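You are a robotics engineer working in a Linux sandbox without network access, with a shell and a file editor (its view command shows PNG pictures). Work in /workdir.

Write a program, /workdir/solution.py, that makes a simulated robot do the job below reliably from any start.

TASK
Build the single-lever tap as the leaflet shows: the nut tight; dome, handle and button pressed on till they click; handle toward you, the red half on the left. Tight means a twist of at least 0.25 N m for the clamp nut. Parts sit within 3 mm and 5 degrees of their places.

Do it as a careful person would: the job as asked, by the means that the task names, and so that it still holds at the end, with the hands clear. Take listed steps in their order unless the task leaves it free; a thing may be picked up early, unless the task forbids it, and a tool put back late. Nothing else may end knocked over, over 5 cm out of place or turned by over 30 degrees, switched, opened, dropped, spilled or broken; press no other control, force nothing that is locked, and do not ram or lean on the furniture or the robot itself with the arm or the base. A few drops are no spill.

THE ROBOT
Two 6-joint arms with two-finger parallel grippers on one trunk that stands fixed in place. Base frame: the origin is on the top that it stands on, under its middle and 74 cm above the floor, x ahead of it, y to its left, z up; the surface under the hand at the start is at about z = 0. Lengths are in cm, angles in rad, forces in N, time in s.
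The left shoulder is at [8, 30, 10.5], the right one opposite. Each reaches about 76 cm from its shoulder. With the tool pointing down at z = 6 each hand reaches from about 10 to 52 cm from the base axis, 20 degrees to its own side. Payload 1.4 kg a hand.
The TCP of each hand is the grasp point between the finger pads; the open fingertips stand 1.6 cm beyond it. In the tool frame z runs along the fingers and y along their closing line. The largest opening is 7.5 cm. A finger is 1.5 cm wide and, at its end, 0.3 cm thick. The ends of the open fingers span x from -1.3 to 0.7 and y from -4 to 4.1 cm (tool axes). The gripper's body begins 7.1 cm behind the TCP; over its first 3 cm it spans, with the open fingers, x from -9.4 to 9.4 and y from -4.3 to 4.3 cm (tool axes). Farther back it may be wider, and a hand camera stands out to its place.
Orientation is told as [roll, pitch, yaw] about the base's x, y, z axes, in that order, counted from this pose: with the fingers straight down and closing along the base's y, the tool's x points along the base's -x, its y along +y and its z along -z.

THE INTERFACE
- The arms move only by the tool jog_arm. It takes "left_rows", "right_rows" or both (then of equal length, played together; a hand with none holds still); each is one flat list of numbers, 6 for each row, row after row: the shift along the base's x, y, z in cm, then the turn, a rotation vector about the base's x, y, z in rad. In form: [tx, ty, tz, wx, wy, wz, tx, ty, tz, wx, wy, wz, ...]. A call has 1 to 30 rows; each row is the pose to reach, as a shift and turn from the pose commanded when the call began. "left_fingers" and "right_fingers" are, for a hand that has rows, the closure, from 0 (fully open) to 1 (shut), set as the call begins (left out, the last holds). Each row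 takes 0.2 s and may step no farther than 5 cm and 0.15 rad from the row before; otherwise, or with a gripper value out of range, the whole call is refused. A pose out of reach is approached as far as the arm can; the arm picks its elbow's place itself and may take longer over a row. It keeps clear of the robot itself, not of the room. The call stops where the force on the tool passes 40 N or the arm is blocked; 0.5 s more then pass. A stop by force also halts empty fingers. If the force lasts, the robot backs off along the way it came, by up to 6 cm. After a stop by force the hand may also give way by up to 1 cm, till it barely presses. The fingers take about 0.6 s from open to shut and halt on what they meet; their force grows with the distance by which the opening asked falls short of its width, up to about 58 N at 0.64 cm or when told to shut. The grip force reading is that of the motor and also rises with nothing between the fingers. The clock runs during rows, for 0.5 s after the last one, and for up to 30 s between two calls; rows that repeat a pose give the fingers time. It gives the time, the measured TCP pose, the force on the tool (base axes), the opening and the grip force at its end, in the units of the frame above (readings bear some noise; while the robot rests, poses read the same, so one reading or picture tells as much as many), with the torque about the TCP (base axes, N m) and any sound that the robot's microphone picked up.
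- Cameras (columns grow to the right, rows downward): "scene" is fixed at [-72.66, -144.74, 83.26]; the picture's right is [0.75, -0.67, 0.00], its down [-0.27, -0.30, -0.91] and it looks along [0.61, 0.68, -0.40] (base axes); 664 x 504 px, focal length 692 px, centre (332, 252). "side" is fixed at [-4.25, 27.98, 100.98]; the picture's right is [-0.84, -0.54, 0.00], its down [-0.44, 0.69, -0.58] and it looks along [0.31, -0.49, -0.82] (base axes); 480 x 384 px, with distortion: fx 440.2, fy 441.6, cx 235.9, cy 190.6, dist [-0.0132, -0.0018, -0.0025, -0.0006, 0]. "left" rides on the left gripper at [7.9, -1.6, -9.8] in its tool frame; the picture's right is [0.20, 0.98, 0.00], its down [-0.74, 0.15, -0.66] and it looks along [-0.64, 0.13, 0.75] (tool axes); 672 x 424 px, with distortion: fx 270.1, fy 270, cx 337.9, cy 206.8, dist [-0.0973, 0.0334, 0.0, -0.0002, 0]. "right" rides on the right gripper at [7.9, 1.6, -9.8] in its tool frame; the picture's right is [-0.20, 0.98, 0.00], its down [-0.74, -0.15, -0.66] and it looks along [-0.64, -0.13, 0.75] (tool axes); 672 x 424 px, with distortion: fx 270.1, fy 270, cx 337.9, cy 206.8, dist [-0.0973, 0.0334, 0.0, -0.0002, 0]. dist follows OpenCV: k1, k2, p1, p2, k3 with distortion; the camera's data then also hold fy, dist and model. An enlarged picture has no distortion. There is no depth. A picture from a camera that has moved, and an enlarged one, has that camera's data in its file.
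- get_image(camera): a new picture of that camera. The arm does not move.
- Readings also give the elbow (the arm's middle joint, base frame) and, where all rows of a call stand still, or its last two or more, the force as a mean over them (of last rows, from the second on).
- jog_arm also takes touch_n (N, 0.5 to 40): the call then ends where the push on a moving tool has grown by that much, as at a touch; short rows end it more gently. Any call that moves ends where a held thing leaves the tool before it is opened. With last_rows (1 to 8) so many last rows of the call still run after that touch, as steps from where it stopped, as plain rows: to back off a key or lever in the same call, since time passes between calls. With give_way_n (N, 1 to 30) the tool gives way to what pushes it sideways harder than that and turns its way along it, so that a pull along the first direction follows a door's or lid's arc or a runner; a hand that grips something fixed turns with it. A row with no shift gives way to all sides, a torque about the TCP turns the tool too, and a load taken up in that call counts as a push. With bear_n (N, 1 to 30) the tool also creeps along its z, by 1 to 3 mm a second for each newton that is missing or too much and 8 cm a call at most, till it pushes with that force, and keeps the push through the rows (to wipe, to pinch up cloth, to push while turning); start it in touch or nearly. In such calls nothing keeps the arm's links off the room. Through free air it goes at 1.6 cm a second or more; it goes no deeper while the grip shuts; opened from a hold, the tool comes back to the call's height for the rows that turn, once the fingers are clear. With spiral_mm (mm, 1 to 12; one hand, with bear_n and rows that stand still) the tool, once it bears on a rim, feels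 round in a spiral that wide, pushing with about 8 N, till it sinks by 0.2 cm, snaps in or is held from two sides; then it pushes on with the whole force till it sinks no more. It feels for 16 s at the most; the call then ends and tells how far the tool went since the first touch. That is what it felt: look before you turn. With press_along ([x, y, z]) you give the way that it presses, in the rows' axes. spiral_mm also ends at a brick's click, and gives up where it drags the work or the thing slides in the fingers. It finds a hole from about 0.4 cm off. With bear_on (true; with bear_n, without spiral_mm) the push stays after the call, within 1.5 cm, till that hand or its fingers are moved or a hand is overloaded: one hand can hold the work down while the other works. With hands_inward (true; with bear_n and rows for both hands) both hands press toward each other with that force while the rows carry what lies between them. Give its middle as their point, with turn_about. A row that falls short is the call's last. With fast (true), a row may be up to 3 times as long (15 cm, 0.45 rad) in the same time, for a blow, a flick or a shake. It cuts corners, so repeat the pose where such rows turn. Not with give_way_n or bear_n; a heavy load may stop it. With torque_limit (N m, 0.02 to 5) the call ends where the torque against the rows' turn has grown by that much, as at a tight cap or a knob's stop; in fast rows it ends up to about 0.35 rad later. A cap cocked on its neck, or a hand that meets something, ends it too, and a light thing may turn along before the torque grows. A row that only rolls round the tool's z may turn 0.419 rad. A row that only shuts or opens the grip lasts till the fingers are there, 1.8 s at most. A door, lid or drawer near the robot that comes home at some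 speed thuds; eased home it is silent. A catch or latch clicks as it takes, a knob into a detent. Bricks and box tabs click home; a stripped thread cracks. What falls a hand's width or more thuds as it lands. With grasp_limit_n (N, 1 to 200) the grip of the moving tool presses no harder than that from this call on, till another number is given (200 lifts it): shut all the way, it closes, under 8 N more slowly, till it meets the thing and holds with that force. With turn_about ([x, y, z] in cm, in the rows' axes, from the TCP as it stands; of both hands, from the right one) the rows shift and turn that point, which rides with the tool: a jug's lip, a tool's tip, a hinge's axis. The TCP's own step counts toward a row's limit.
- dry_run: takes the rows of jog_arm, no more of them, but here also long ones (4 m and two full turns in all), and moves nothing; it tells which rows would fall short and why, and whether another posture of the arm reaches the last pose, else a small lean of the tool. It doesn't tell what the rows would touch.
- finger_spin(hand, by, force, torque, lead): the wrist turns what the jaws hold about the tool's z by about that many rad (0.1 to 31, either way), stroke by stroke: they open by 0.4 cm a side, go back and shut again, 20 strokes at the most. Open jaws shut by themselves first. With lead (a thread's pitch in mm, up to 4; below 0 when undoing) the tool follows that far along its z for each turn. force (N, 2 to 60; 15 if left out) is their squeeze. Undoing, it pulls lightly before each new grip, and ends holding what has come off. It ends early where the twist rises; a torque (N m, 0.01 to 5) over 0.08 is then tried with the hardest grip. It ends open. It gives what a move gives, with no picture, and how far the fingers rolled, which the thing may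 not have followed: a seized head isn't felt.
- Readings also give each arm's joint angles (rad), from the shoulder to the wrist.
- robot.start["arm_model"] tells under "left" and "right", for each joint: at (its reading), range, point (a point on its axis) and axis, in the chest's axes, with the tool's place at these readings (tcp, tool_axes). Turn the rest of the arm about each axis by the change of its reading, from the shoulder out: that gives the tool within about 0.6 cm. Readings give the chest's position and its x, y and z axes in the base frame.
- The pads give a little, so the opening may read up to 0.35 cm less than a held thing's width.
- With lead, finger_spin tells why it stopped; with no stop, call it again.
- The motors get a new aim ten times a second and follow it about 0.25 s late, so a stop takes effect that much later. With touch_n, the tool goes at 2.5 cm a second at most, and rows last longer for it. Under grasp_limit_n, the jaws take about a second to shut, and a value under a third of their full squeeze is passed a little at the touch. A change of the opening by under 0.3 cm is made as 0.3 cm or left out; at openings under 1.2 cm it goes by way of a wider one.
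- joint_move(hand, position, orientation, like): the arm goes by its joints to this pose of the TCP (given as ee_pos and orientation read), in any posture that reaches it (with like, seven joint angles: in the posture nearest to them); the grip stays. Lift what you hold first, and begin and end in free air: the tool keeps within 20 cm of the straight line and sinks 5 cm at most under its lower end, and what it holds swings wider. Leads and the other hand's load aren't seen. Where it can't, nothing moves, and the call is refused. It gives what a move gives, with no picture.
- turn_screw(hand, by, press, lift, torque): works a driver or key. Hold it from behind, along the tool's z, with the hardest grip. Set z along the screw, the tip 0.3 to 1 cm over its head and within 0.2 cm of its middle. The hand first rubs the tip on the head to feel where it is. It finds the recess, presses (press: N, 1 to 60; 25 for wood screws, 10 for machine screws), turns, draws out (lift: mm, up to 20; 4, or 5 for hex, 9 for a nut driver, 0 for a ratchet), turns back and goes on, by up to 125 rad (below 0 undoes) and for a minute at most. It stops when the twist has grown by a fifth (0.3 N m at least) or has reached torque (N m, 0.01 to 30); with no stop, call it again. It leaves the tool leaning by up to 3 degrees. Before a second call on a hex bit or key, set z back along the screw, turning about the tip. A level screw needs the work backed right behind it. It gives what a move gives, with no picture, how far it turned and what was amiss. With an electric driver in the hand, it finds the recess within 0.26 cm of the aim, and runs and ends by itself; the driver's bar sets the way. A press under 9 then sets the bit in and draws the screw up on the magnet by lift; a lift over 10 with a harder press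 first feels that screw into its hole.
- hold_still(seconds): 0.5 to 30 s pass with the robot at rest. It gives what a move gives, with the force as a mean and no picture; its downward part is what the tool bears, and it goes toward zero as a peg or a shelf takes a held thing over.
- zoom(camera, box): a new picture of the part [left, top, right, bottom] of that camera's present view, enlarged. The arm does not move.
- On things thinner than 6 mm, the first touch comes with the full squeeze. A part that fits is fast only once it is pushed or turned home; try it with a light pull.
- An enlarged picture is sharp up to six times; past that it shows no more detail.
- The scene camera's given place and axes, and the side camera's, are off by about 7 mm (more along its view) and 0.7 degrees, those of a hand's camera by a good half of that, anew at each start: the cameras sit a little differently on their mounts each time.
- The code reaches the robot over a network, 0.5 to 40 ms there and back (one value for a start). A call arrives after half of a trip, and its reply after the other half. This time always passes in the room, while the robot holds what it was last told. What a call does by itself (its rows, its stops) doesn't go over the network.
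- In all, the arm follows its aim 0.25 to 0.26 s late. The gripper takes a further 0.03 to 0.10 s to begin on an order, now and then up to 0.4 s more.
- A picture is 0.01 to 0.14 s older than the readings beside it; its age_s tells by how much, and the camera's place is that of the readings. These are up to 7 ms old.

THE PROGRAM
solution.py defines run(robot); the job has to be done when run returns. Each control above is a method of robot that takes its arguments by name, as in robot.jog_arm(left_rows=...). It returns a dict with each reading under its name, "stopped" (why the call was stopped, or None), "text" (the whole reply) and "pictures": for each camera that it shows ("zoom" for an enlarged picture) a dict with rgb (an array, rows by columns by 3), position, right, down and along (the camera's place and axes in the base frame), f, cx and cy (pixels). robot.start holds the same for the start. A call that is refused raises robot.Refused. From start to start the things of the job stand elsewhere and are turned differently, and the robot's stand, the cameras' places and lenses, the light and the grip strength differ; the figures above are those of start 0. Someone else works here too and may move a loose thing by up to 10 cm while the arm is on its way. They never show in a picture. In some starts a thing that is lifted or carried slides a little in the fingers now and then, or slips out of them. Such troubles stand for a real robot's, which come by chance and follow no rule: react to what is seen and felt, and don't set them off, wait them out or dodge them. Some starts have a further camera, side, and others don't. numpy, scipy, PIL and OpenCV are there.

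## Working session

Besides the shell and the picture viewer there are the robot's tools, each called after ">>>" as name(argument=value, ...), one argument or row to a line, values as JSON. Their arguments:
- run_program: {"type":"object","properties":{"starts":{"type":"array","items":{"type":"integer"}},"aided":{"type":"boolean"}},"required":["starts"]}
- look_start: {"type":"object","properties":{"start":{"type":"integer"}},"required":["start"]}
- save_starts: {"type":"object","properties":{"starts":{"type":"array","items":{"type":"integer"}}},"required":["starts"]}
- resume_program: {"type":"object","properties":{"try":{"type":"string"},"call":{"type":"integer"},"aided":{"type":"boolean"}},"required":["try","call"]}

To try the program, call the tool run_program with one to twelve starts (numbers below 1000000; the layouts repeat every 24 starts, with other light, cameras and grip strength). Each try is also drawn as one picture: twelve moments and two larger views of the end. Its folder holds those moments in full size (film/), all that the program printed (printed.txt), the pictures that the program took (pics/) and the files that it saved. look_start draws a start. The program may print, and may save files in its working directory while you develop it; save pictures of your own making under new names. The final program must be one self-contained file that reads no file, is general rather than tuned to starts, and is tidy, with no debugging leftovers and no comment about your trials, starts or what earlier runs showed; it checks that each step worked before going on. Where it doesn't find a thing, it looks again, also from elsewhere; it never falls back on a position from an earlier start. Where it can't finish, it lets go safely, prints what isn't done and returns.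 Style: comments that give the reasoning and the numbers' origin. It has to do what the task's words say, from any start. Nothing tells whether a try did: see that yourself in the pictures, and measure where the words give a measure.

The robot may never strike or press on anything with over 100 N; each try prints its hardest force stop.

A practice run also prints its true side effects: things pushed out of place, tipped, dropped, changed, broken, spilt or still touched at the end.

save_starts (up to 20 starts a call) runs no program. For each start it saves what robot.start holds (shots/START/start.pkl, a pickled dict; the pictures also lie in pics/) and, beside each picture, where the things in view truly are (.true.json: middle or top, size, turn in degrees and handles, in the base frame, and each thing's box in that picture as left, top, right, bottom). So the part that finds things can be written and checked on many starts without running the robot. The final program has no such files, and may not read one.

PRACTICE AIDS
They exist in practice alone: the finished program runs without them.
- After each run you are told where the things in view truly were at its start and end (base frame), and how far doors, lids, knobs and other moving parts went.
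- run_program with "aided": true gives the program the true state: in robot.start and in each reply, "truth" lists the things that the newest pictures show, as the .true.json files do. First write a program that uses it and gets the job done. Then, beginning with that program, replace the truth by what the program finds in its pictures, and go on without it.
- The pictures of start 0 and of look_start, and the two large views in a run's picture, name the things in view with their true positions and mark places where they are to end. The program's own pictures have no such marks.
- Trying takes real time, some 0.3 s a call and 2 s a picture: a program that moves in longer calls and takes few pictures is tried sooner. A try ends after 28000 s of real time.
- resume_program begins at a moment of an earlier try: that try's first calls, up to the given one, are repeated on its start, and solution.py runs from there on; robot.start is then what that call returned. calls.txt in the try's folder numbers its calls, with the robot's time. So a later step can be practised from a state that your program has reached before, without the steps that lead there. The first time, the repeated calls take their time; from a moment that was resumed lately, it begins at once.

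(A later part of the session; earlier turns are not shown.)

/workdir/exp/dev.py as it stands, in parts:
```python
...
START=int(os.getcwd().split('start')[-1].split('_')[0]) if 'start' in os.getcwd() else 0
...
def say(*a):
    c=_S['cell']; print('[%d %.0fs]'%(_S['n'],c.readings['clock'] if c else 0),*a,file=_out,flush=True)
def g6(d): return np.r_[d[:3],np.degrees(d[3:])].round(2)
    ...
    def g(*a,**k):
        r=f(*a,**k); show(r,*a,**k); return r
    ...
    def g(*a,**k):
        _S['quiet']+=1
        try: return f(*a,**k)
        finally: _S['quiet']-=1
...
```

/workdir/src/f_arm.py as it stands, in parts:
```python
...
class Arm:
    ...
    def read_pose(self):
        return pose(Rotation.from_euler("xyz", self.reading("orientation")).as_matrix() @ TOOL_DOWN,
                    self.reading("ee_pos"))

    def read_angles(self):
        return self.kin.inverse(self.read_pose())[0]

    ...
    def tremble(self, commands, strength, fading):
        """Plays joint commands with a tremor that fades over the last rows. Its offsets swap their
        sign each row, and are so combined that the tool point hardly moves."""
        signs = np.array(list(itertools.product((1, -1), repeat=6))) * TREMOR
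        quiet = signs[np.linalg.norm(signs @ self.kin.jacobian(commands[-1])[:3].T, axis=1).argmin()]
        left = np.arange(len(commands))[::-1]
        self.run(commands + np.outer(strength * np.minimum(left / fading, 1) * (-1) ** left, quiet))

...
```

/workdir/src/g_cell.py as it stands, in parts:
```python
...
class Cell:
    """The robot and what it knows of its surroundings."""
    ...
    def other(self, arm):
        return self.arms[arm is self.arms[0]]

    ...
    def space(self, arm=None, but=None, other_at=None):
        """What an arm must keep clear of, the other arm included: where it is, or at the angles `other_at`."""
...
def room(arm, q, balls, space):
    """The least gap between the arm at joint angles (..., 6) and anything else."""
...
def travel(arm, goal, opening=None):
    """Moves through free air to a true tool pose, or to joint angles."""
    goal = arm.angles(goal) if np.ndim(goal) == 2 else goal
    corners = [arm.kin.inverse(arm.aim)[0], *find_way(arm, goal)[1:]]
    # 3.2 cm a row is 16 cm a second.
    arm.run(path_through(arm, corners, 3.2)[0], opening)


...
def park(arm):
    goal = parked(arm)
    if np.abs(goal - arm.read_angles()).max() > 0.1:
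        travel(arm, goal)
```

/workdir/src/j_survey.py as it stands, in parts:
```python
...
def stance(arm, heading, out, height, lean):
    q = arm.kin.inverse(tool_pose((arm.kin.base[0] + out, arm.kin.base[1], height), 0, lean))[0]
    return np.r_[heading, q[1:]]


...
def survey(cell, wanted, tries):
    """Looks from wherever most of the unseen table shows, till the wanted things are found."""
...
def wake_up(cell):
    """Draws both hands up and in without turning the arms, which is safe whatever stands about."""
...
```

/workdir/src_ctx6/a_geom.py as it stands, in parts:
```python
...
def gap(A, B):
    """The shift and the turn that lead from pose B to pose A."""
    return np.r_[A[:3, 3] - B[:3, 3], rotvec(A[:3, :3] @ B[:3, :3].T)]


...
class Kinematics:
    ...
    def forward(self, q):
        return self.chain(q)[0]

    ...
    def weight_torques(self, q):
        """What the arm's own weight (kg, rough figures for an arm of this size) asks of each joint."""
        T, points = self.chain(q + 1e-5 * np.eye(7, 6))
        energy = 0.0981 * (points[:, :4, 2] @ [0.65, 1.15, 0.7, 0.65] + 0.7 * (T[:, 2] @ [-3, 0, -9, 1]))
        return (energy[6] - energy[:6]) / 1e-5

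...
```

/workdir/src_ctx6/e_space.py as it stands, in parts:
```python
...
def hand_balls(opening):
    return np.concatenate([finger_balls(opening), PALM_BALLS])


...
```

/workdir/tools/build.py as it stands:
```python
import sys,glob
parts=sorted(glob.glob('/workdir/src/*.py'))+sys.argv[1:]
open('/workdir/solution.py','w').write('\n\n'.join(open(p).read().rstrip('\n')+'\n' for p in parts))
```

```bash
cd /workdir && for s in 9 0 2 6; do echo == $s; grep "steady\|GRIP\|APPROACH\|gripped" runs/019_start$s/out.txt | python -c "
import sys,re
for l in sys.stdin:
    if 'steady' in l:
        v=[float(x) for x in re.findall(r'-?\d+\.\d*',l.split('steady')[1])]; print('%.2f/%+.2f'%((v[0]**2+v[1]**2)**.5,v[2]),end=' ')
    elif 'GRIP' in l: print('\n'+' '.join(l.split()[3:5])[:10].ljust(10),end=' ')
    elif 'gripped' in l: print('G',end=' ')
    else: print('|',end=' ')
print()"; done
```

```text
== 9

base ring  0.06/+0.00 0.02/+0.03 0.00/-0.05 G 0.08/-0.18 | 0.08/-0.01 0.06/-0.02 0.04/+0.00 0.06/+0.03 
glide ring 0.16/+0.13 0.08/-0.03 0.05/+0.01 G 0.07/-0.05 | 0.06/+0.05 0.02/-0.00 0.06/-0.10 0.08/+0.05 0.01/+0.07 
spout left 0.12/-0.12 0.11/+0.23 0.07/-0.31 0.07/-0.01 0.07/+0.20 0.07/+0.08 G 0.52/-0.74 | 0.34/+0.24 0.07/-0.02 
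glide ring 0.21/+0.42 0.09/+0.04 0.04/+0.09 G 0.09/+0.03 | 0.05/+0.04 0.04/-0.02 0.06/-0.00 0.04/-0.08 0.11/+0.05 0.08/-0.02 
cartridge  0.06/+0.04 0.04/+0.01 0.04/+0.02 G 0.03/-0.04 | 0.13/-0.18 0.04/+0.03 0.02/-0.02 
nut left   0.13/+0.20 0.01/+0.09 0.11/+0.07 0.08/-0.01 G 
nut left   0.11/+0.03 
nut left   0.12/-0.11 0.04/+0.09 0.05/+0.11 G 0.16/-0.27 | 0.15/+0.15 0.11/+0.00 0.12/-0.08 0.11/+0.02 0.09/-0.04 0.02/+0.01 
dome left  0.20/+0.01 0.07/+0.10 0.07/+0.08 G 0.01/-0.04 | 0.05/-0.00 0.01/-0.02 0.07/+0.09 
handle lef 0.15/+0.11 0.06/+0.02 0.02/+0.00 G 0.18/-0.23 | 0.24/+0.03 0.03/+0.01 
button lef 0.07/+0.13 0.09/+0.08 0.04/+0.04 G 0.07/-0.01 | 0.07/+0.08 0.07/-0.01 0.07/-0.05 0.03/-0.04 
== 0

base ring  0.03/-0.03 0.06/+0.03 0.20/+0.49 
base ring  0.06/+0.05 0.08/-0.05 0.09/+0.50 
base ring  0.10/-0.06 0.05/-0.05 0.04/+0.04 G 0.07/-0.00 | 0.08/-0.06 0.06/-0.01 0.06/-0.01 
glide ring 0.12/+0.10 0.02/+0.08 0.02/+0.03 G 0.03/+0.02 | 0.04/-0.07 0.02/+0.05 
spout left 0.04/+0.01 0.06/+0.08 0.07/-0.20 0.08/+0.05 0.15/-0.09 0.16/+0.18 0.06/-0.07 G 0.23/-0.81 0.60/-0.67 0.04/+0.06 0.15/+0.05 0.14/+0.54 
== 2

base ring  0.02/-0.01 0.03/-0.08 0.06/+0.02 G 0.10/+0.03 | 0.08/-0.19 0.09/-0.01 0.12/+0.03 0.07/+0.01 0.09/-0.06 
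glide ring 0.17/+0.10 0.01/+0.15 0.17/+0.03 0.12/+0.04 0.05/-0.06 G 0.06/-0.11 | 0.13/+0.10 0.04/-0.11 
spout left 0.16/+0.18 0.11/-0.10 0.11/-0.20 0.13/+0.27 0.09/-0.26 G 0.95/-1.35 0.57/+0.92 0.09/+0.10 0.09/+0.10 0.13/+0.09 0.13/+0.17 0.31/+0.68 
spout left 0.58/+0.53 0.04/+0.07 0.08/-0.02 0.07/+0.04 0.12/-0.03 0.04/+0.06 G 0.38/-0.40 | 0.30/-0.11 0.05/+0.05 
glide ring 0.06/+0.30 0.11/+0.02 0.17/+0.40 
glide ring 0.14/+0.08 0.11/-0.07 0.09/+0.08 0.04/+0.09 G 0.01/+0.06 | 0.09/-0.11 0.11/-0.00 
cartridge  0.02/-0.00 0.01/-0.01 0.04/-0.05 G 0.11/-0.21 0.20/+0.01 0.09/+0.02 0.04/+0.18 0.39/+0.63 
cartridge  0.09/+0.03 0.04/+0.10 0.09/+0.08 G 0.09/-0.03 | 0.10/-0.05 0.10/+0.03 0.12/+0.01 0.13/-0.06 0.09/+0.05 0.06/-0.06 
nut left   0.02/+0.05 0.14/+0.01 0.08/+0.00 G 0.16/-0.19 | 0.16/+0.04 0.14/-0.02 0.10/+0.04 0.02/-0.08 
dome left  0.17/+0.21 0.13/+0.05 0.07/+0.05 G 0.05/+0.03 | 0.06/-0.12 0.05/+0.08 0.04/+0.02 0.06/-0.03 0.03/-0.11 
handle lef 0.08/+0.28 0.09/-0.09 0.11/+0.03 G 0.21/-0.49 | 0.11/+0.13 0.01/-0.03 0.05/+0.11 0.01/-0.01 
handle lef 0.18/+0.27 0.07/+0.03 0.02/-0.10 G 
button lef 0.03/-0.11 0.12/+0.05 0.03/+0.19 0.03/+0.06 G 0.08/-0.19 | 0.03/+0.10 0.04/+0.09 0.06/-0.06 
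== 6

base ring  0.10/+0.01 0.09/-0.01 0.14/-0.03 0.07/+0.03 G 0.12/-0.07 | 0.13/-0.06 0.00/+0.03 
glide ring 0.06/+0.00 0.11/+0.04 0.10/+0.06 G 0.06/-0.00 | 0.08/+0.04 0.16/+0.02 0.10/-0.04 0.04/-0.02 0.01/-0.01 
spout left 0.02/+0.11 0.06/-0.06 0.08/-0.02 0.04/+0.02 G 0.59/-0.45 0.80/-0.27 0.04/+0.08 0.05/-0.01 0.06/+0.04 0.15/+0.54 
spout left 0.55/+0.78 0.20/-0.11 0.16/+0.09 0.13/-0.07 0.08/+0.05 G 0.47/-0.82 | 0.37/+0.43 0.07/-0.02 
glide ring 0.07/+0.45 0.02/-0.11 0.04/-0.14 0.13/+0.09 0.08/+0.04 G 0.16/-0.07 | 0.17/+0.06 0.06/-0.00 
cartridge  0.13/-0.01 0.18/+0.13 0.11/-0.02 0.09/-0.02 G 0.21/-0.23 | 0.12/+0.00 0.03/+0.01 0.02/+0.06 
nut left   0.04/+0.07 0.05/-0.02 0.14/-0.03 0.19/+0.09 0.16/-0.04 G 0.07/-0.17 | 0.05/+0.02 0.01/-0.06 0.05/+0.01 0.09/+0.03 0.05/-0.04 
dome left  0.09/+0.14 0.11/-0.15 0.12/+0.03 0.05/-0.02 G 0.25/-0.28 | 0.07/+0.28 0.02/-0.10 0.09/-0.06 0.09/+0.05 
handle lef 0.14/-0.01 0.08/-0.01 0.09/+0.05 G 0.16/-0.30 | 0.08/+0.15 0.16/+0.06 0.18/-0.07 0.13/-0.06 0.11/+0.03 0.08/+0.00 
button lef 0.08/+0.33 0.07/-0.35 0.09/+0.01 0.19/-0.01 0.20/+0.41 
button lef 0.17/+0.50 0.04/-0.47 0.13/+0.05 0.03/+0.38 
button lef 0.08/+0.26 0.10/+0.23 0.13/-0.31 0.09/-0.21 0.02/+0.29 0.16/+0.25 0.11/-0.00 G 0.15/-0.26 | 0.05/+0.02 0.06/-0.05 0.08/-0.00 0.08/-0.02 0.13/+0.01 0.06/-0.01 0.04/-0.05 
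```

```bash
cd /workdir && cat > exp/t1.py <<'E'
def run(robot):
    cell=Cell(robot); _S['cell']=cell; wake_up(cell); survey(cell,cell.things,12); log=[]
    for arm in cell.arms[START%2:START%2+1]:
        park(cell.other(arm))
        for r,z,lean in ((22,16,.24),(40,16,.24),(54,14,.4),(63,13,.75)):
            qs=np.array([stance(arm,h,r,z,lean) for h in np.arange(-1.5,1.5,.1)]); g=room(arm,qs,hand_balls(0),cell.space(arm))
            if g.max()<3: continue
            q=qs[np.minimum(g,6).argmax()]; travel(arm,q)
            for s in (0,1,1.5,2.2,3):
                for d in (1,-1):
                    arm.run([q+d*.025*np.array([1,-1,1,1,1,1])]*3)
                    arm.tremble([q]*10,s,9); e=arm.read_angles()-q
                    log.append((r,s,d,q,arm.kin.weight_torques(q),e)); say(r,s,d,(e*1000).round(1),g6(gap(arm.read_pose(),arm.kin.forward(q)))[:3],arm.kin.weight_torques(q).round(1) if s==0 else '')
                if s:
                    arm.tremble([q]*6,s,.001) if 0 else None
    pickle.dump(log,open('tremor.pkl','wb'))
E
python tools/build.py exp/dev.py exp/t1.py
```

```text
(no output)
```

>>> run_program(
  starts=[6,1,3,20],
)

```text
start 6: the program ran to its end; ended at 202 s after 124 calls; force stops 0; side effects: none; picture: runs/020_start6/film.png
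truly, at the start (base frame, cm): base ring middle [26.6, 37.3, 0.6], turned 148.0 degrees; glide ring middle [33.1, 58.0, 1.8], turned -6.0 degrees; tap spout middle [21.1, 57.1, 2.6], turned -178.0 degrees; glide ring middle [32.1, 49.0, 1.8], turned -6.0 degrees; tap cartridge middle [14.4, 1.3, 3.0], turned 159.0 degrees; clamp nut middle [25.7, 19.0, 1.3], turned -61.0 degrees; dome cover middle [30.1, -10.7, 1.8], turned -155.0 degrees; tap handle middle [47.5, 21.8, 1.7], turned -73.0 degrees; red and blue button middle [41.6, -7.2, 0.5], turned 12.0 degrees; peg board middle [44.0, 54.5, 2.9], turned -90.0 degrees; ribbed board middle [32.6, 53.5, 0.8], turned -96.0 degrees; single-lever tap leaflet middle [66.2, 12.8, 13.3], turned -91.0 degrees
truly, at the end (base frame, cm): base ring middle [26.6, 37.3, 0.6], turned 148.0 degrees; glide ring middle [33.1, 58.0, 1.8], turned -6.0 degrees; tap spout middle [21.1, 57.1, 2.6], turned -178.0 degrees; glide ring middle [32.1, 49.0, 1.8], turned -6.0 degrees; tap cartridge middle [14.4, 1.3, 3.0], turned 159.0 degrees; clamp nut middle [25.7, 19.0, 1.3], turned -61.0 degrees; dome cover middle [30.1, -10.7, 1.8], turned -155.0 degrees; tap handle middle [47.5, 21.8, 1.7], turned -73.0 degrees; red and blue button middle [41.6, -7.2, 0.5], turned 12.0 degrees; ribbed board middle [32.6, 53.5, 0.8], turned -96.0 degrees

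start 1: the program ran to its end; ended at 194 s after 118 calls; force stops 0; side effects: none; picture: runs/020_start1/film.png
truly, at the start (base frame, cm): base ring middle [22.2, 22.4, 0.6], turned -46.0 degrees; glide ring middle [24.4, 47.5, 1.8], turned -25.0 degrees; tap spout middle [48.9, 24.3, 2.6], turned 6.0 degrees; glide ring middle [20.6, 39.4, 1.8], turned -25.0 degrees; tap cartridge middle [47.5, -21.3, 3.0], turned 175.0 degrees; clamp nut middle [49.7, -0.3, 1.3], turned 81.0 degrees; dome cover middle [16.2, -2.0, 1.8], turned 102.0 degrees; tap handle middle [39.4, -5.4, 1.7], turned -14.0 degrees; red and blue button middle [44.6, 16.9, 0.5], turned 9.0 degrees; peg board middle [47.7, 47.8, 2.9], turned -102.0 degrees; ribbed board middle [22.5, 43.5, 0.8], turned -115.0 degrees; single-lever tap leaflet middle [65.8, 13.1, 13.3], turned -90.0 degrees
truly, at the end (base frame, cm): base ring middle [22.2, 22.4, 0.6], turned -46.0 degrees; glide ring middle [24.4, 47.5, 1.8], turned -25.0 degrees; tap spout middle [48.9, 24.3, 2.6], turned 6.0 degrees; glide ring middle [20.6, 39.4, 1.8], turned -25.0 degrees; tap cartridge middle [47.5, -21.3, 3.0], turned 175.0 degrees; clamp nut middle [49.7, -0.3, 1.3], turned 81.0 degrees; dome cover middle [16.2, -2.0, 1.8], turned 102.0 degrees; tap handle middle [39.4, -5.4, 1.7], turned -14.0 degrees; red and blue button middle [44.6, 16.9, 0.5], turned 9.0 degrees; ribbed board middle [22.5, 43.5, 0.8], turned -115.0 degrees; peg board middle [47.7, 47.8, 2.9], turned -102.0 degrees

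start 3: the program ran to its end; ended at 213 s after 131 calls; force stops 0; side effects: none; picture: runs/020_start3/film.png
truly, at the start (base frame, cm): base ring middle [34.1, 34.5, 0.6], turned 62.0 degrees; glide ring middle [57.6, 48.4, 1.8], turned -39.0 degrees; tap spout middle [64.4, 37.4, 5.8], turned 142.0 degrees; glide ring middle [52.0, 41.4, 1.8], turned -39.0 degrees; tap cartridge middle [43.8, 15.3, 3.0], turned 77.0 degrees; clamp nut middle [16.3, -5.4, 1.3], turned 47.0 degrees; dome cover middle [26.8, 27.0, 1.8], turned 170.0 degrees; tap handle middle [24.8, 6.1, 1.7], turned -155.0 degrees; red and blue button middle [16.7, 11.0, 0.5], turned -135.0 degrees; ribbed board middle [54.8, 44.9, 0.8], turned -129.0 degrees; peg board middle [63.7, 36.5, 2.9], turned -128.0 degrees; single-lever tap leaflet middle [52.3, -1.5, 13.3], turned -132.0 degrees
truly, at the end (base frame, cm): base ring middle [34.1, 34.5, 0.6], turned 62.0 degrees; glide ring middle [57.6, 48.4, 1.8], turned -39.0 degrees; tap spout middle [64.4, 37.4, 5.8], turned 142.0 degrees; glide ring middle [52.0, 41.4, 1.8], turned -39.0 degrees; tap cartridge middle [43.8, 15.3, 3.0], turned 77.0 degrees; clamp nut middle [16.3, -5.4, 1.3], turned 47.0 degrees; dome cover middle [26.8, 27.0, 1.8], turned 170.0 degrees; tap handle middle [24.8, 6.1, 1.7], turned -155.0 degrees; red and blue button middle [16.7, 11.0, 0.5], turned -135.0 degrees; single-lever tap leaflet middle [52.3, -1.5, 13.3], turned -132.0 degrees; peg board middle [63.7, 36.5, 2.9], turned -128.0 degrees; ribbed board middle [54.8, 44.9, 0.8], turned -129.0 degrees

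start 20: the program ran to its end; ended at 211 s after 132 calls; force stops 0; side effects: none; picture: runs/020_start20/film.png
truly, at the start (base frame, cm): base ring middle [24.3, 27.9, 0.6], turned 141.0 degrees; glide ring middle [45.3, 50.4, 1.8], turned -41.0 degrees; tap spout middle [60.3, 34.5, 5.8], turned 163.0 degrees; glide ring middle [39.5, 43.5, 1.8], turned -41.0 degrees; tap cartridge middle [19.5, -0.1, 3.0], turned 35.0 degrees; clamp nut middle [19.7, 20.1, 1.3], turned 139.0 degrees; dome cover middle [4.4, 10.3, 1.8], turned 47.0 degrees; tap handle middle [30.7, 2.0, 1.7], turned 0.0 degrees; red and blue button middle [25.2, 8.7, 0.5], turned 155.0 degrees; ribbed board middle [42.4, 46.9, 0.8], turned -131.0 degrees; peg board middle [60.0, 33.4, 2.9], turned -107.0 degrees; single-lever tap leaflet middle [55.3, -0.2, 13.3], turned -135.0 degrees
truly, at the end (base frame, cm): base ring middle [24.3, 27.9, 0.6], turned 141.0 degrees; glide ring middle [45.3, 50.4, 1.8], turned -41.0 degrees; tap spout middle [60.3, 34.5, 5.8], turned 163.0 degrees; glide ring middle [39.5, 43.5, 1.8], turned -41.0 degrees; tap cartridge middle [19.5, -0.1, 3.0], turned 35.0 degrees; clamp nut middle [19.7, 20.1, 1.3], turned 139.0 degrees; dome cover middle [4.4, 10.3, 1.8], turned 47.0 degrees; tap handle middle [30.7, 2.0, 1.7], turned 0.0 degrees; red and blue button middle [25.2, 8.7, 0.5], turned 155.0 degrees; single-lever tap leaflet middle [55.3, -0.2, 13.3], turned -135.0 degrees
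```

```bash
cd /workdir && ls && wc -l src/*.py && ls runs | tail -20 && cat exp/t1.py && for s in 6 1 3 20; do echo == $s; tail -30 runs/020_start$s/out.txt; done
```

```text
exp
pics
resume.txt
runs
shots
solution.py
src
src_ctx6
start0
tools
   169 src/a_geom.py
   121 src/b_mesh.py
   105 src/c_parts.py
   237 src/d_vision.py
   123 src/e_space.py
   230 src/f_arm.py
   213 src/g_cell.py
   252 src/h_plan.py
   260 src/i_find.py
   243 src/j_survey.py
   193 src/k_handle.py
   154 src/l_fit.py
   139 src/m_steps.py
    39 src/z_run.py
  2478 total
018_start0
018_start12
018_start14
018_start15
018_start17
018_start18
018_start19
018_start20
018_start21
018_start4
018_start5
018_start8
019_start0
019_start2
019_start6
019_start9
020_start1
020_start20
020_start3
020_start6
def run(robot):
    cell=Cell(robot); _S['cell']=cell; wake_up(cell); survey(cell,cell.things,12); log=[]
    for arm in cell.arms[START%2:START%2+1]:
        park(cell.other(arm))
        for r,z,lean in ((22,16,.24),(40,16,.24),(54,14,.4),(63,13,.75)):
            qs=np.array([stance(arm,h,r,z,lean) for h in np.arange(-1.5,1.5,.1)]); g=room(arm,qs,hand_balls(0),cell.space(arm))
            if g.max()<3: continue
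            q=qs[np.minimum(g,6).argmax()]; travel(arm,q)
            for s in (0,1,1.5,2.2,3):
                for d in (1,-1):
                    arm.run([q+d*.025*np.array([1,-1,1,1,1,1])]*3)
                    arm.tremble([q]*10,s,9); e=arm.read_angles()-q
                    log.append((r,s,d,q,arm.kin.weight_torques(q),e)); say(r,s,d,(e*1000).round(1),g6(gap(arm.read_pose(),arm.kin.forward(q)))[:3],arm.kin.weight_torques(q).round(1) if s==0 else '')
                if s:
                    arm.tremble([q]*6,s,.001) if 0 else None
    pickle.dump(log,open('tremor.pkl','wb'))
== 6
[64 86s] 40 0 1 [ 2.5 -2.6 -1.3  8.9  4.1  0.5] [ 0.02 -0.21  0.12] [ 0.   9.   5.2  0.3  0.  -0. ]
[66 90s] 40 0 -1 [-4.5  8.  -1.3 -7.7 -5.4 -1.4] [-0.08  0.26 -0.26] [ 0.   9.   5.2  0.3  0.  -0. ]
[68 94s] 40 1 1 [ 2.1 -1.5  0.8  3.7 -1.7  1.1] [ 0.11 -0.12  0.03] 
[70 97s] 40 1 -1 [-0.5  2.9 -5.8  6.9 -1.9  0.5] [ 0.01 -0.05  0.03] 
[72 101s] 40 1.5 1 [ 0.8  4.1 -8.   7.9  0.4  1.7] [ 0.03 -0.03  0.04] 
[74 105s] 40 1.5 -1 [ 0.4 -0.7  4.5  0.2 -0.1 -0.6] [ 0.01 -0.09 -0.09] 
[76 108s] 40 2.2 1 [-0.2  7.3 -9.2  5.9 -1.3  2.7] [ 0.03  0.06 -0.05] 
[78 112s] 40 2.2 -1 [  1.5   6.5 -11.    5.5  -1.9   0.5] [0.1  0.09 0.03] 
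[80 117s] 40 3 1 [-1.5  1.5  0.1  0.4 -0.6 -2.4] [-0.06  0.   -0.06] 
[82 121s] 40 3 -1 [  1.1   5.3 -13.1  10.8   1.8  -0.9] [0.01 0.   0.12] 
[85 127s] 54 0 1 [  4.  -47.2  84.8 -40.5   2.4   0.9] [ 0.16 -0.13  0.25] [ 0.  12.   4.9  0.5  0.  -0. ]
[87 131s] 54 0 -1 [ -1.9 -21.4  66.2 -31.8  -6.5  -3.6] [-0.01 -0.05 -0.57] [ 0.  12.   4.9  0.5  0.  -0. ]
[89 135s] 54 1 1 [ -0.3 -43.5  79.9 -46.4   0.3   0.7] [-0.01  0.09  0.23] 
[91 138s] 54 1 -1 [ -0.4 -67.7 152.1 -78.4  -1.2   4.2] [ 0.01 -0.1  -0.4 ] 
[93 142s] 54 1.5 1 [  1.2 -28.9  55.3 -29.4  -3.1  -2.6] [ 0.1  -0.    0.09] 
[95 146s] 54 1.5 -1 [ -0.4 -24.8  42.8 -26.   -1.2   4.2] [0.02 0.08 0.21] 
[97 150s] 54 2.2 1 [ -2.2 -38.3  71.4 -40.2  -2.1  -4.8] [-0.1   0.06  0.17] 
[99 154s] 54 2.2 -1 [ -3.  -50.4 114.2 -52.8  -7.4  -0.9] [-0.05 -0.19 -0.34] 
[101 158s] 54 3 1 [  5.  -40.   74.1 -41.    1.6   3.7] [0.25 0.02 0.19] 
[103 162s] 54 3 -1 [  0.3 -35.5  78.7 -32.2  -1.5   1.2] [ 0.03 -0.22 -0.21] 
[106 168s] 63 0 1 [  3.5 -31.1  68.9 -29.8   2.1   5.6] [ 0.2  -0.15 -0.24] [ 0.  13.   5.5  1.   0.  -0. ]
[108 171s] 63 0 -1 [ -3.5 -19.5  54.8 -25.3  -3.   -3.3] [-0.18 -0.05 -0.48] [ 0.  13.   5.5  1.   0.  -0. ]
[110 175s] 63 1 1 [ -1.5 -23.   59.1 -29.1  -3.7  -1.8] [-0.04 -0.03 -0.38] 
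[112 179s] 63 1 -1 [ -0.1 -14.9  40.3 -13.5  -2.1  -2.3] [ 0.01 -0.15 -0.39] 
[114 182s] 63 1.5 1 [ 0.5 -3.9 17.9 -6.9  1.   1.1] [ 0.02 -0.04 -0.32] 
[116 186s] 63 1.5 -1 [ 1.4 -3.5  0.  -0.5 -1.7  0.3] [0.12 0.01 0.22] 
[118 190s] 63 2.2 1 [ -2.1 -40.3  72.9 -41.6  -5.7  -0.8] [-0.03  0.05  0.32] 
[120 193s] 63 2.2 -1 [  1.5 -29.5  79.3 -32.7   0.4   0.4] [ 0.08 -0.19 -0.67] 
[122 198s] 63 3 1 [  1.9 -64.5 138.8 -71.3  -1.4   0.7] [ 0.14 -0.11 -0.25] 
[124 202s] 63 3 -1 [  0.7 -47.4  89.7 -48.3  -1.8   3.4] [ 0.09 -0.01  0.22] 
== 1
[58 78s] 40 0 1 [ 4.2 -9.2  6.9  1.3  7.   0.1] [0.04 0.21 0.17] [ 0.   9.   5.2  0.3 -0.   0. ]
[60 82s] 40 0 -1 [-2.4  7.5 -4.2  2.7 -6.3 -5.4] [-0.01 -0.05 -0.18] [ 0.   9.   5.2  0.3 -0.   0. ]
[62 85s] 40 1 1 [ 0.4 -3.   6.4 -2.5  1.8 -0.8] [-0.02  0.07 -0.05] 
[64 89s] 40 1 -1 [ 0.2  0.6 -3.3  3.8  0.2  1. ] [0.01 0.03 0.06] 
[66 93s] 40 1.5 1 [-0.7  0.3  2.3 -1.7 -2.   0.2] [ 0.01  0.   -0.07] 
[68 96s] 40 1.5 -1 [ 1.2  0.  -0.5  1.5  0.   0.1] [0.05 0.03 0.01] 
[70 100s] 40 2.2 1 [-1.7 -1.4  5.  -2.5 -0.7 -2.8] [-0.07  0.03 -0.07] 
[72 104s] 40 2.2 -1 [ 0.1 -5.4  8.7 -6.3  1.3 -3. ] [-0.03  0.03 -0.01] 
[74 108s] 40 3 1 [-0.1  0.2 -1.6  2.4 -2.3 -1.2] [0.03 0.03 0.03] 
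[76 113s] 40 3 -1 [ 0.2  0.4 -4.2  2.8  2.3  1. ] [-0.02 -0.01  0.09] 
[79 119s] 54 0 1 [  1.6 -46.7  89.  -42.3   0.5   5.9] [0.09 0.13 0.12] [ 0.  12.   4.9  0.5 -0.   0. ]
[81 123s] 54 0 -1 [ -4.4 -26.7  47.4 -25.7  -5.4  -7.8] [-0.17 -0.03  0.18] [ 0.  12.   4.9  0.5 -0.   0. ]
[83 126s] 54 1 1 [ -0.6 -81.6 172.3 -90.7   0.1   0.2] [-0.04  0.09 -0.21] 
[85 130s] 54 1 -1 [ -1.9 -54.3 100.9 -53.6  -1.2  -2.8] [-0.09  0.01  0.23] 
[87 134s] 54 1.5 1 [  0.1 -40.1  73.  -37.9   2.   -0. ] [-0.03  0.02  0.21] 
[89 138s] 54 1.5 -1 [  0.3 -63.2 141.4 -69.2   0.4   1.1] [-0.    0.17 -0.37] 
[91 142s] 54 2.2 1 [  0.5 -34.4  75.7 -39.3   1.3   3.1] [ 0.02  0.01 -0.14] 
[93 145s] 54 2.2 -1 [ -0.1 -53.5 101.9 -55.5   1.1  -2. ] [-0.03 -0.02  0.17] 
[95 150s] 54 3 1 [  0.7 -39.1  75.9 -39.8   0.8  -0.4] [0.02 0.01 0.09] 
[97 154s] 54 3 -1 [ -0.9 -32.6  77.2 -37.6  -0.   -0. ] [-0.05  0.06 -0.28] 
[100 160s] 63 0 1 [  3.6 -16.9  24.5 -13.6   3.8   6.2] [0.19 0.01 0.31] [ 0.  13.   5.5  1.  -0.   0. ]
[102 163s] 63 0 -1 [ -2.1 -40.6  73.2 -41.6   0.5   0.5] [-0.13 -0.05  0.33] [ 0.  13.   5.5  1.  -0.   0. ]
[104 167s] 63 1 1 [ 0.8 -6.8  0.   0.8  1.2  1.3] [0.04 0.03 0.4 ] 
[106 171s] 63 1 -1 [  0.4 -44.4  80.  -41.6  -0.5  -0.6] [0.03 0.04 0.31] 
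[108 174s] 63 1.5 1 [ -1.  -15.3  20.3 -15.9  -0.8  -3. ] [-0.05 -0.1   0.4 ] 
[110 178s] 63 1.5 -1 [ -0.3 -26.7  55.6 -27.9   0.7  -2.5] [-0.04  0.03 -0.04] 
[112 182s] 63 2.2 1 [ -0.8 -65.3 134.3 -70.   -2.    0. ] [-0.02  0.08 -0.05] 
[114 186s] 63 2.2 -1 [ -0.3 -58.6 123.7 -67.1   0.5   2.6] [-0.01  0.01 -0.1 ] 
[116 190s] 63 3 1 [  0.1 -42.4  90.7 -45.3   0.6  -1.5] [-0.01  0.07 -0.15] 
[118 194s] 63 3 -1 [ -1.  -43.5  87.8 -42.4  -1.4   0.6] [-0.04  0.1  -0.02] 
== 3
[71 99s] 40 0 1 [ 4.3 -5.7  2.8 -3.   5.3  5. ] [-0.08  0.07  0.15] [ 0.   9.   5.2  0.3 -0.   0. ]
[73 102s] 40 0 -1 [-2.6  4.8  3.6 -4.4 -3.3 -5.5] [ 0.1  -0.   -0.27] [ 0.   9.   5.2  0.3 -0.   0. ]
[75 106s] 40 1 1 [ 1.4  2.4 -2.   0.6  1.6 -1.7] [ 0.01  0.04 -0.04] 
[77 110s] 40 1 -1 [ 0.6  3.2 -4.9  2.7  3.9 -0.5] [ 0.06 -0.    0.  ] 
[79 113s] 40 1.5 1 [ 0.9  6.5 -8.   6.5 -0.1 -0.2] [-0.01  0.04 -0.05] 
[81 117s] 40 1.5 -1 [-0.9  2.2 -1.1 -2.   2.5 -1.9] [ 0.12 -0.   -0.05] 
[83 121s] 40 2.2 1 [ 1.4 -3.1  9.2 -7.1  2.1  0.3] [-0.02  0.01 -0.11] 
[85 125s] 40 2.2 -1 [ 1.8 -0.7  1.5 -1.8 -0.3 -1.3] [-0.04  0.06 -0.01] 
[87 129s] 40 3 1 [-2.1  1.5  1.3 -0.8 -2.3 -1.1] [ 0.04 -0.03 -0.09] 
[89 133s] 40 3 -1 [ 0.3 -0.7  4.2 -2.6  3.8 -0.8] [ 0.03 -0.05 -0.08] 
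[92 139s] 54 0 1 [  2.7 -17.2  22.6 -12.4   3.4   3.3] [-0.07  0.07  0.31] [ 0.  12.   4.9  0.5 -0.   0. ]
[94 143s] 54 0 -1 [-4.4  7.6  0.  -1.5 -5.6 -8.8] [ 0.17 -0.07 -0.36] [ 0.  12.   4.9  0.5 -0.   0. ]
[96 147s] 54 1 1 [-0.1  1.7  0.   2.3  1.9 -0.2] [ 0.   -0.05 -0.09] 
[98 150s] 54 1 -1 [ 0.4  4.9  0.  -0.9  3.  -2.5] [ 0.06  0.01 -0.23] 
[100 154s] 54 1.5 1 [ -0.6 -39.   77.4 -41.4   2.1   0.3] [ 0.05 -0.04  0.05] 
[102 158s] 54 1.5 -1 [-0.1  0.2  0.  -0.2  2.3  0.8] [ 0.03 -0.02 -0.01] 
[104 162s] 54 2.2 1 [ -1.  -33.   62.3 -36.3   0.4   0.9] [0.09 0.02 0.14] 
[106 165s] 54 2.2 -1 [ -3.2 -38.2  80.9 -42.7   2.9  -0.3] [ 0.15 -0.15 -0.08] 
[108 170s] 54 3 1 [ -0.1 -16.9  23.2 -11.4   0.7  -2.9] [ 0.   -0.04  0.27] 
[110 174s] 54 3 -1 [ -0.4 -42.4 101.9 -54.5  -0.6  -1.4] [ 0.02 -0.   -0.39] 
[113 179s] 63 0 1 [  3.3 -12.   47.8 -20.8   4.5   1.7] [-0.15  0.04 -0.73] [ 0.  13.   5.5  1.  -0.   0. ]
[115 183s] 63 0 -1 [-1.7  5.9  0.   4.1 -1.3 -3.6] [ 0.04 -0.11 -0.39] [ 0.  13.   5.5  1.  -0.   0. ]
[117 187s] 63 1 1 [ -1.4 -25.1  49.7 -23.6  -0.3  -0.3] [ 0.02 -0.1   0.02] 
[119 190s] 63 1 -1 [ -0.8 -41.6  81.4 -43.8   2.1   0.1] [ 0.06 -0.06  0.12] 
[121 194s] 63 1.5 1 [ -0.3 -32.1  69.3 -38.2   1.1  -1. ] [ 0.05 -0.01 -0.08] 
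[123 198s] 63 1.5 -1 [ 0.4 -3.7  0.   1.7  0.8 -3.4] [-0.01 -0.02  0.21] 
[125 201s] 63 2.2 1 [  0.5 -40.4  67.8 -40.3   1.6  -0.4] [0.05 0.05 0.5 ] 
[127 205s] 63 2.2 -1 [  0.8 -34.3  94.3 -48.    1.8  -0.2] [-0.04 -0.02 -0.73] 
[129 209s] 63 3 1 [-1.2  0.7  0.   2.3 -1.5  0.5] [ 0.   -0.07 -0.07] 
[131 213s] 63 3 -1 [ 0.1 -1.4  0.   1.4  3.3 -0.7] [ 0.02 -0.06  0.07] 
== 20
[72 95s] 40 0 1 [ 1.9 -4.8  3.3  4.5  1.1  4.7] [ 0.06 -0.2   0.09] [ 0.   9.   5.2  0.3 -0.   0. ]
[74 99s] 40 0 -1 [-3.7  7.4  1.6 -3.  -5.1 -4.6] [-0.08  0.09 -0.32] [ 0.   9.   5.2  0.3 -0.   0. ]
[76 102s] 40 1 1 [-1.5 -1.4 10.4 -3.  -1.7  1.3] [-0.04 -0.12 -0.21] 
[78 106s] 40 1 -1 [-0.7  0.6  4.  -3.6  0.1  0.2] [-0.03  0.02 -0.12] 
[80 110s] 40 1.5 1 [-2.1  5.3 -8.8  4.5 -2.3 -1.2] [-0.05  0.08  0.02] 
[82 114s] 40 1.5 -1 [ 0.9  1.   2.4 -0.4 -0.  -0.2] [ 0.03 -0.03 -0.1 ] 
[84 117s] 40 2.2 1 [-1.1  1.2  1.2  1.6 -0.  -0.1] [-0.05 -0.05 -0.08] 
[86 121s] 40 2.2 -1 [-1.2 -2.8 10.5 -3.7  0.6  2.6] [-0.06 -0.11 -0.16] 
[88 126s] 40 3 1 [ -1.5  10.5 -14.    8.5  -3.6  -2.6] [-0.01  0.1  -0.05] 
[90 130s] 40 3 -1 [ -0.9   6.7 -11.4   7.8  -4.    0. ] [0.03 0.05 0.03] 
[93 136s] 54 0 1 [ 3.8 -8.   0.   7.1  4.9  4.4] [ 0.13 -0.18  0.38] [ 0.  12.   4.9  0.5 -0.   0. ]
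[95 140s] 54 0 -1 [ -2.4 -24.7  44.  -24.2   0.2  -4.1] [-0.14  0.03  0.17] [ 0.  12.   4.9  0.5 -0.   0. ]
[97 143s] 54 1 1 [ -1.9 -26.2  44.8 -27.6  -2.4  -0.9] [-0.05  0.09  0.24] 
[99 147s] 54 1 -1 [ -0.2 -36.8  62.8 -38.    0.3   0.7] [-0.    0.1   0.33] 
[101 151s] 54 1.5 1 [  1.1  -5.4  27.7 -11.4   2.8   1.9] [ 0.02 -0.06 -0.42] 
[103 154s] 54 1.5 -1 [ -0.5 -26.9  73.4 -33.5   0.2   0.4] [-0.03 -0.11 -0.48] 
[105 158s] 54 2.2 1 [-1.6 -2.9  0.   1.9 -0.3 -0.6] [-0.08 -0.05  0.14] 
[107 162s] 54 2.2 -1 [ -0.2 -38.4  79.8 -39.3   1.5  -1.2] [-0.04 -0.07 -0.05] 
[109 167s] 54 3 1 [  1.4 -37.4  61.7 -36.3  -4.1   2.2] [0.16 0.06 0.38] 
[111 171s] 54 3 -1 [-0.8  8.4  0.   6.6 -2.7 -1.8] [-0.01 -0.13 -0.44] 
[114 177s] 63 0 1 [2.3 3.  0.  2.  4.2 4.6] [ 0.09 -0.01 -0.19] [ 0.  13.   5.5  1.  -0.   0. ]
[116 180s] 63 0 -1 [ -2.9 -35.6  84.  -54.4  -0.7  -2.9] [-0.17  0.22 -0.19] [ 0.  13.   5.5  1.  -0.   0. ]
[118 184s] 63 1 1 [ 0.6 11.7  0.   9.3  1.   1.1] [ 0.01 -0.14 -0.8 ] 
[120 188s] 63 1 -1 [ -2.6 -46.2  89.4 -47.2  -4.4  -0.5] [-0.09 -0.01  0.15] 
[122 191s] 63 1.5 1 [-2.4 12.4  0.   6.6 -2.3  1.9] [-0.11 -0.1  -0.82] 
[124 195s] 63 1.5 -1 [ -0.8 -28.5  78.5 -36.9  -0.5   1.6] [-0.04 -0.08 -0.64] 
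[126 199s] 63 2.2 1 [ -2.9 -34.5  70.4 -34.9  -5.    0. ] [-0.1  -0.04 -0.02] 
[128 203s] 63 2.2 -1 [ -0.  -25.   64.5 -27.5   0.6  -1.6] [-0.03 -0.12 -0.47] 
[130 207s] 63 3 1 [  0.2 -12.9  50.1 -29.2  -1.3  -1.4] [ 0.03  0.08 -0.65] 
[132 211s] 63 3 -1 [ 0.1 -1.9  0.   2.9  0.7  0.7] [-0.01 -0.05  0.08] 
```

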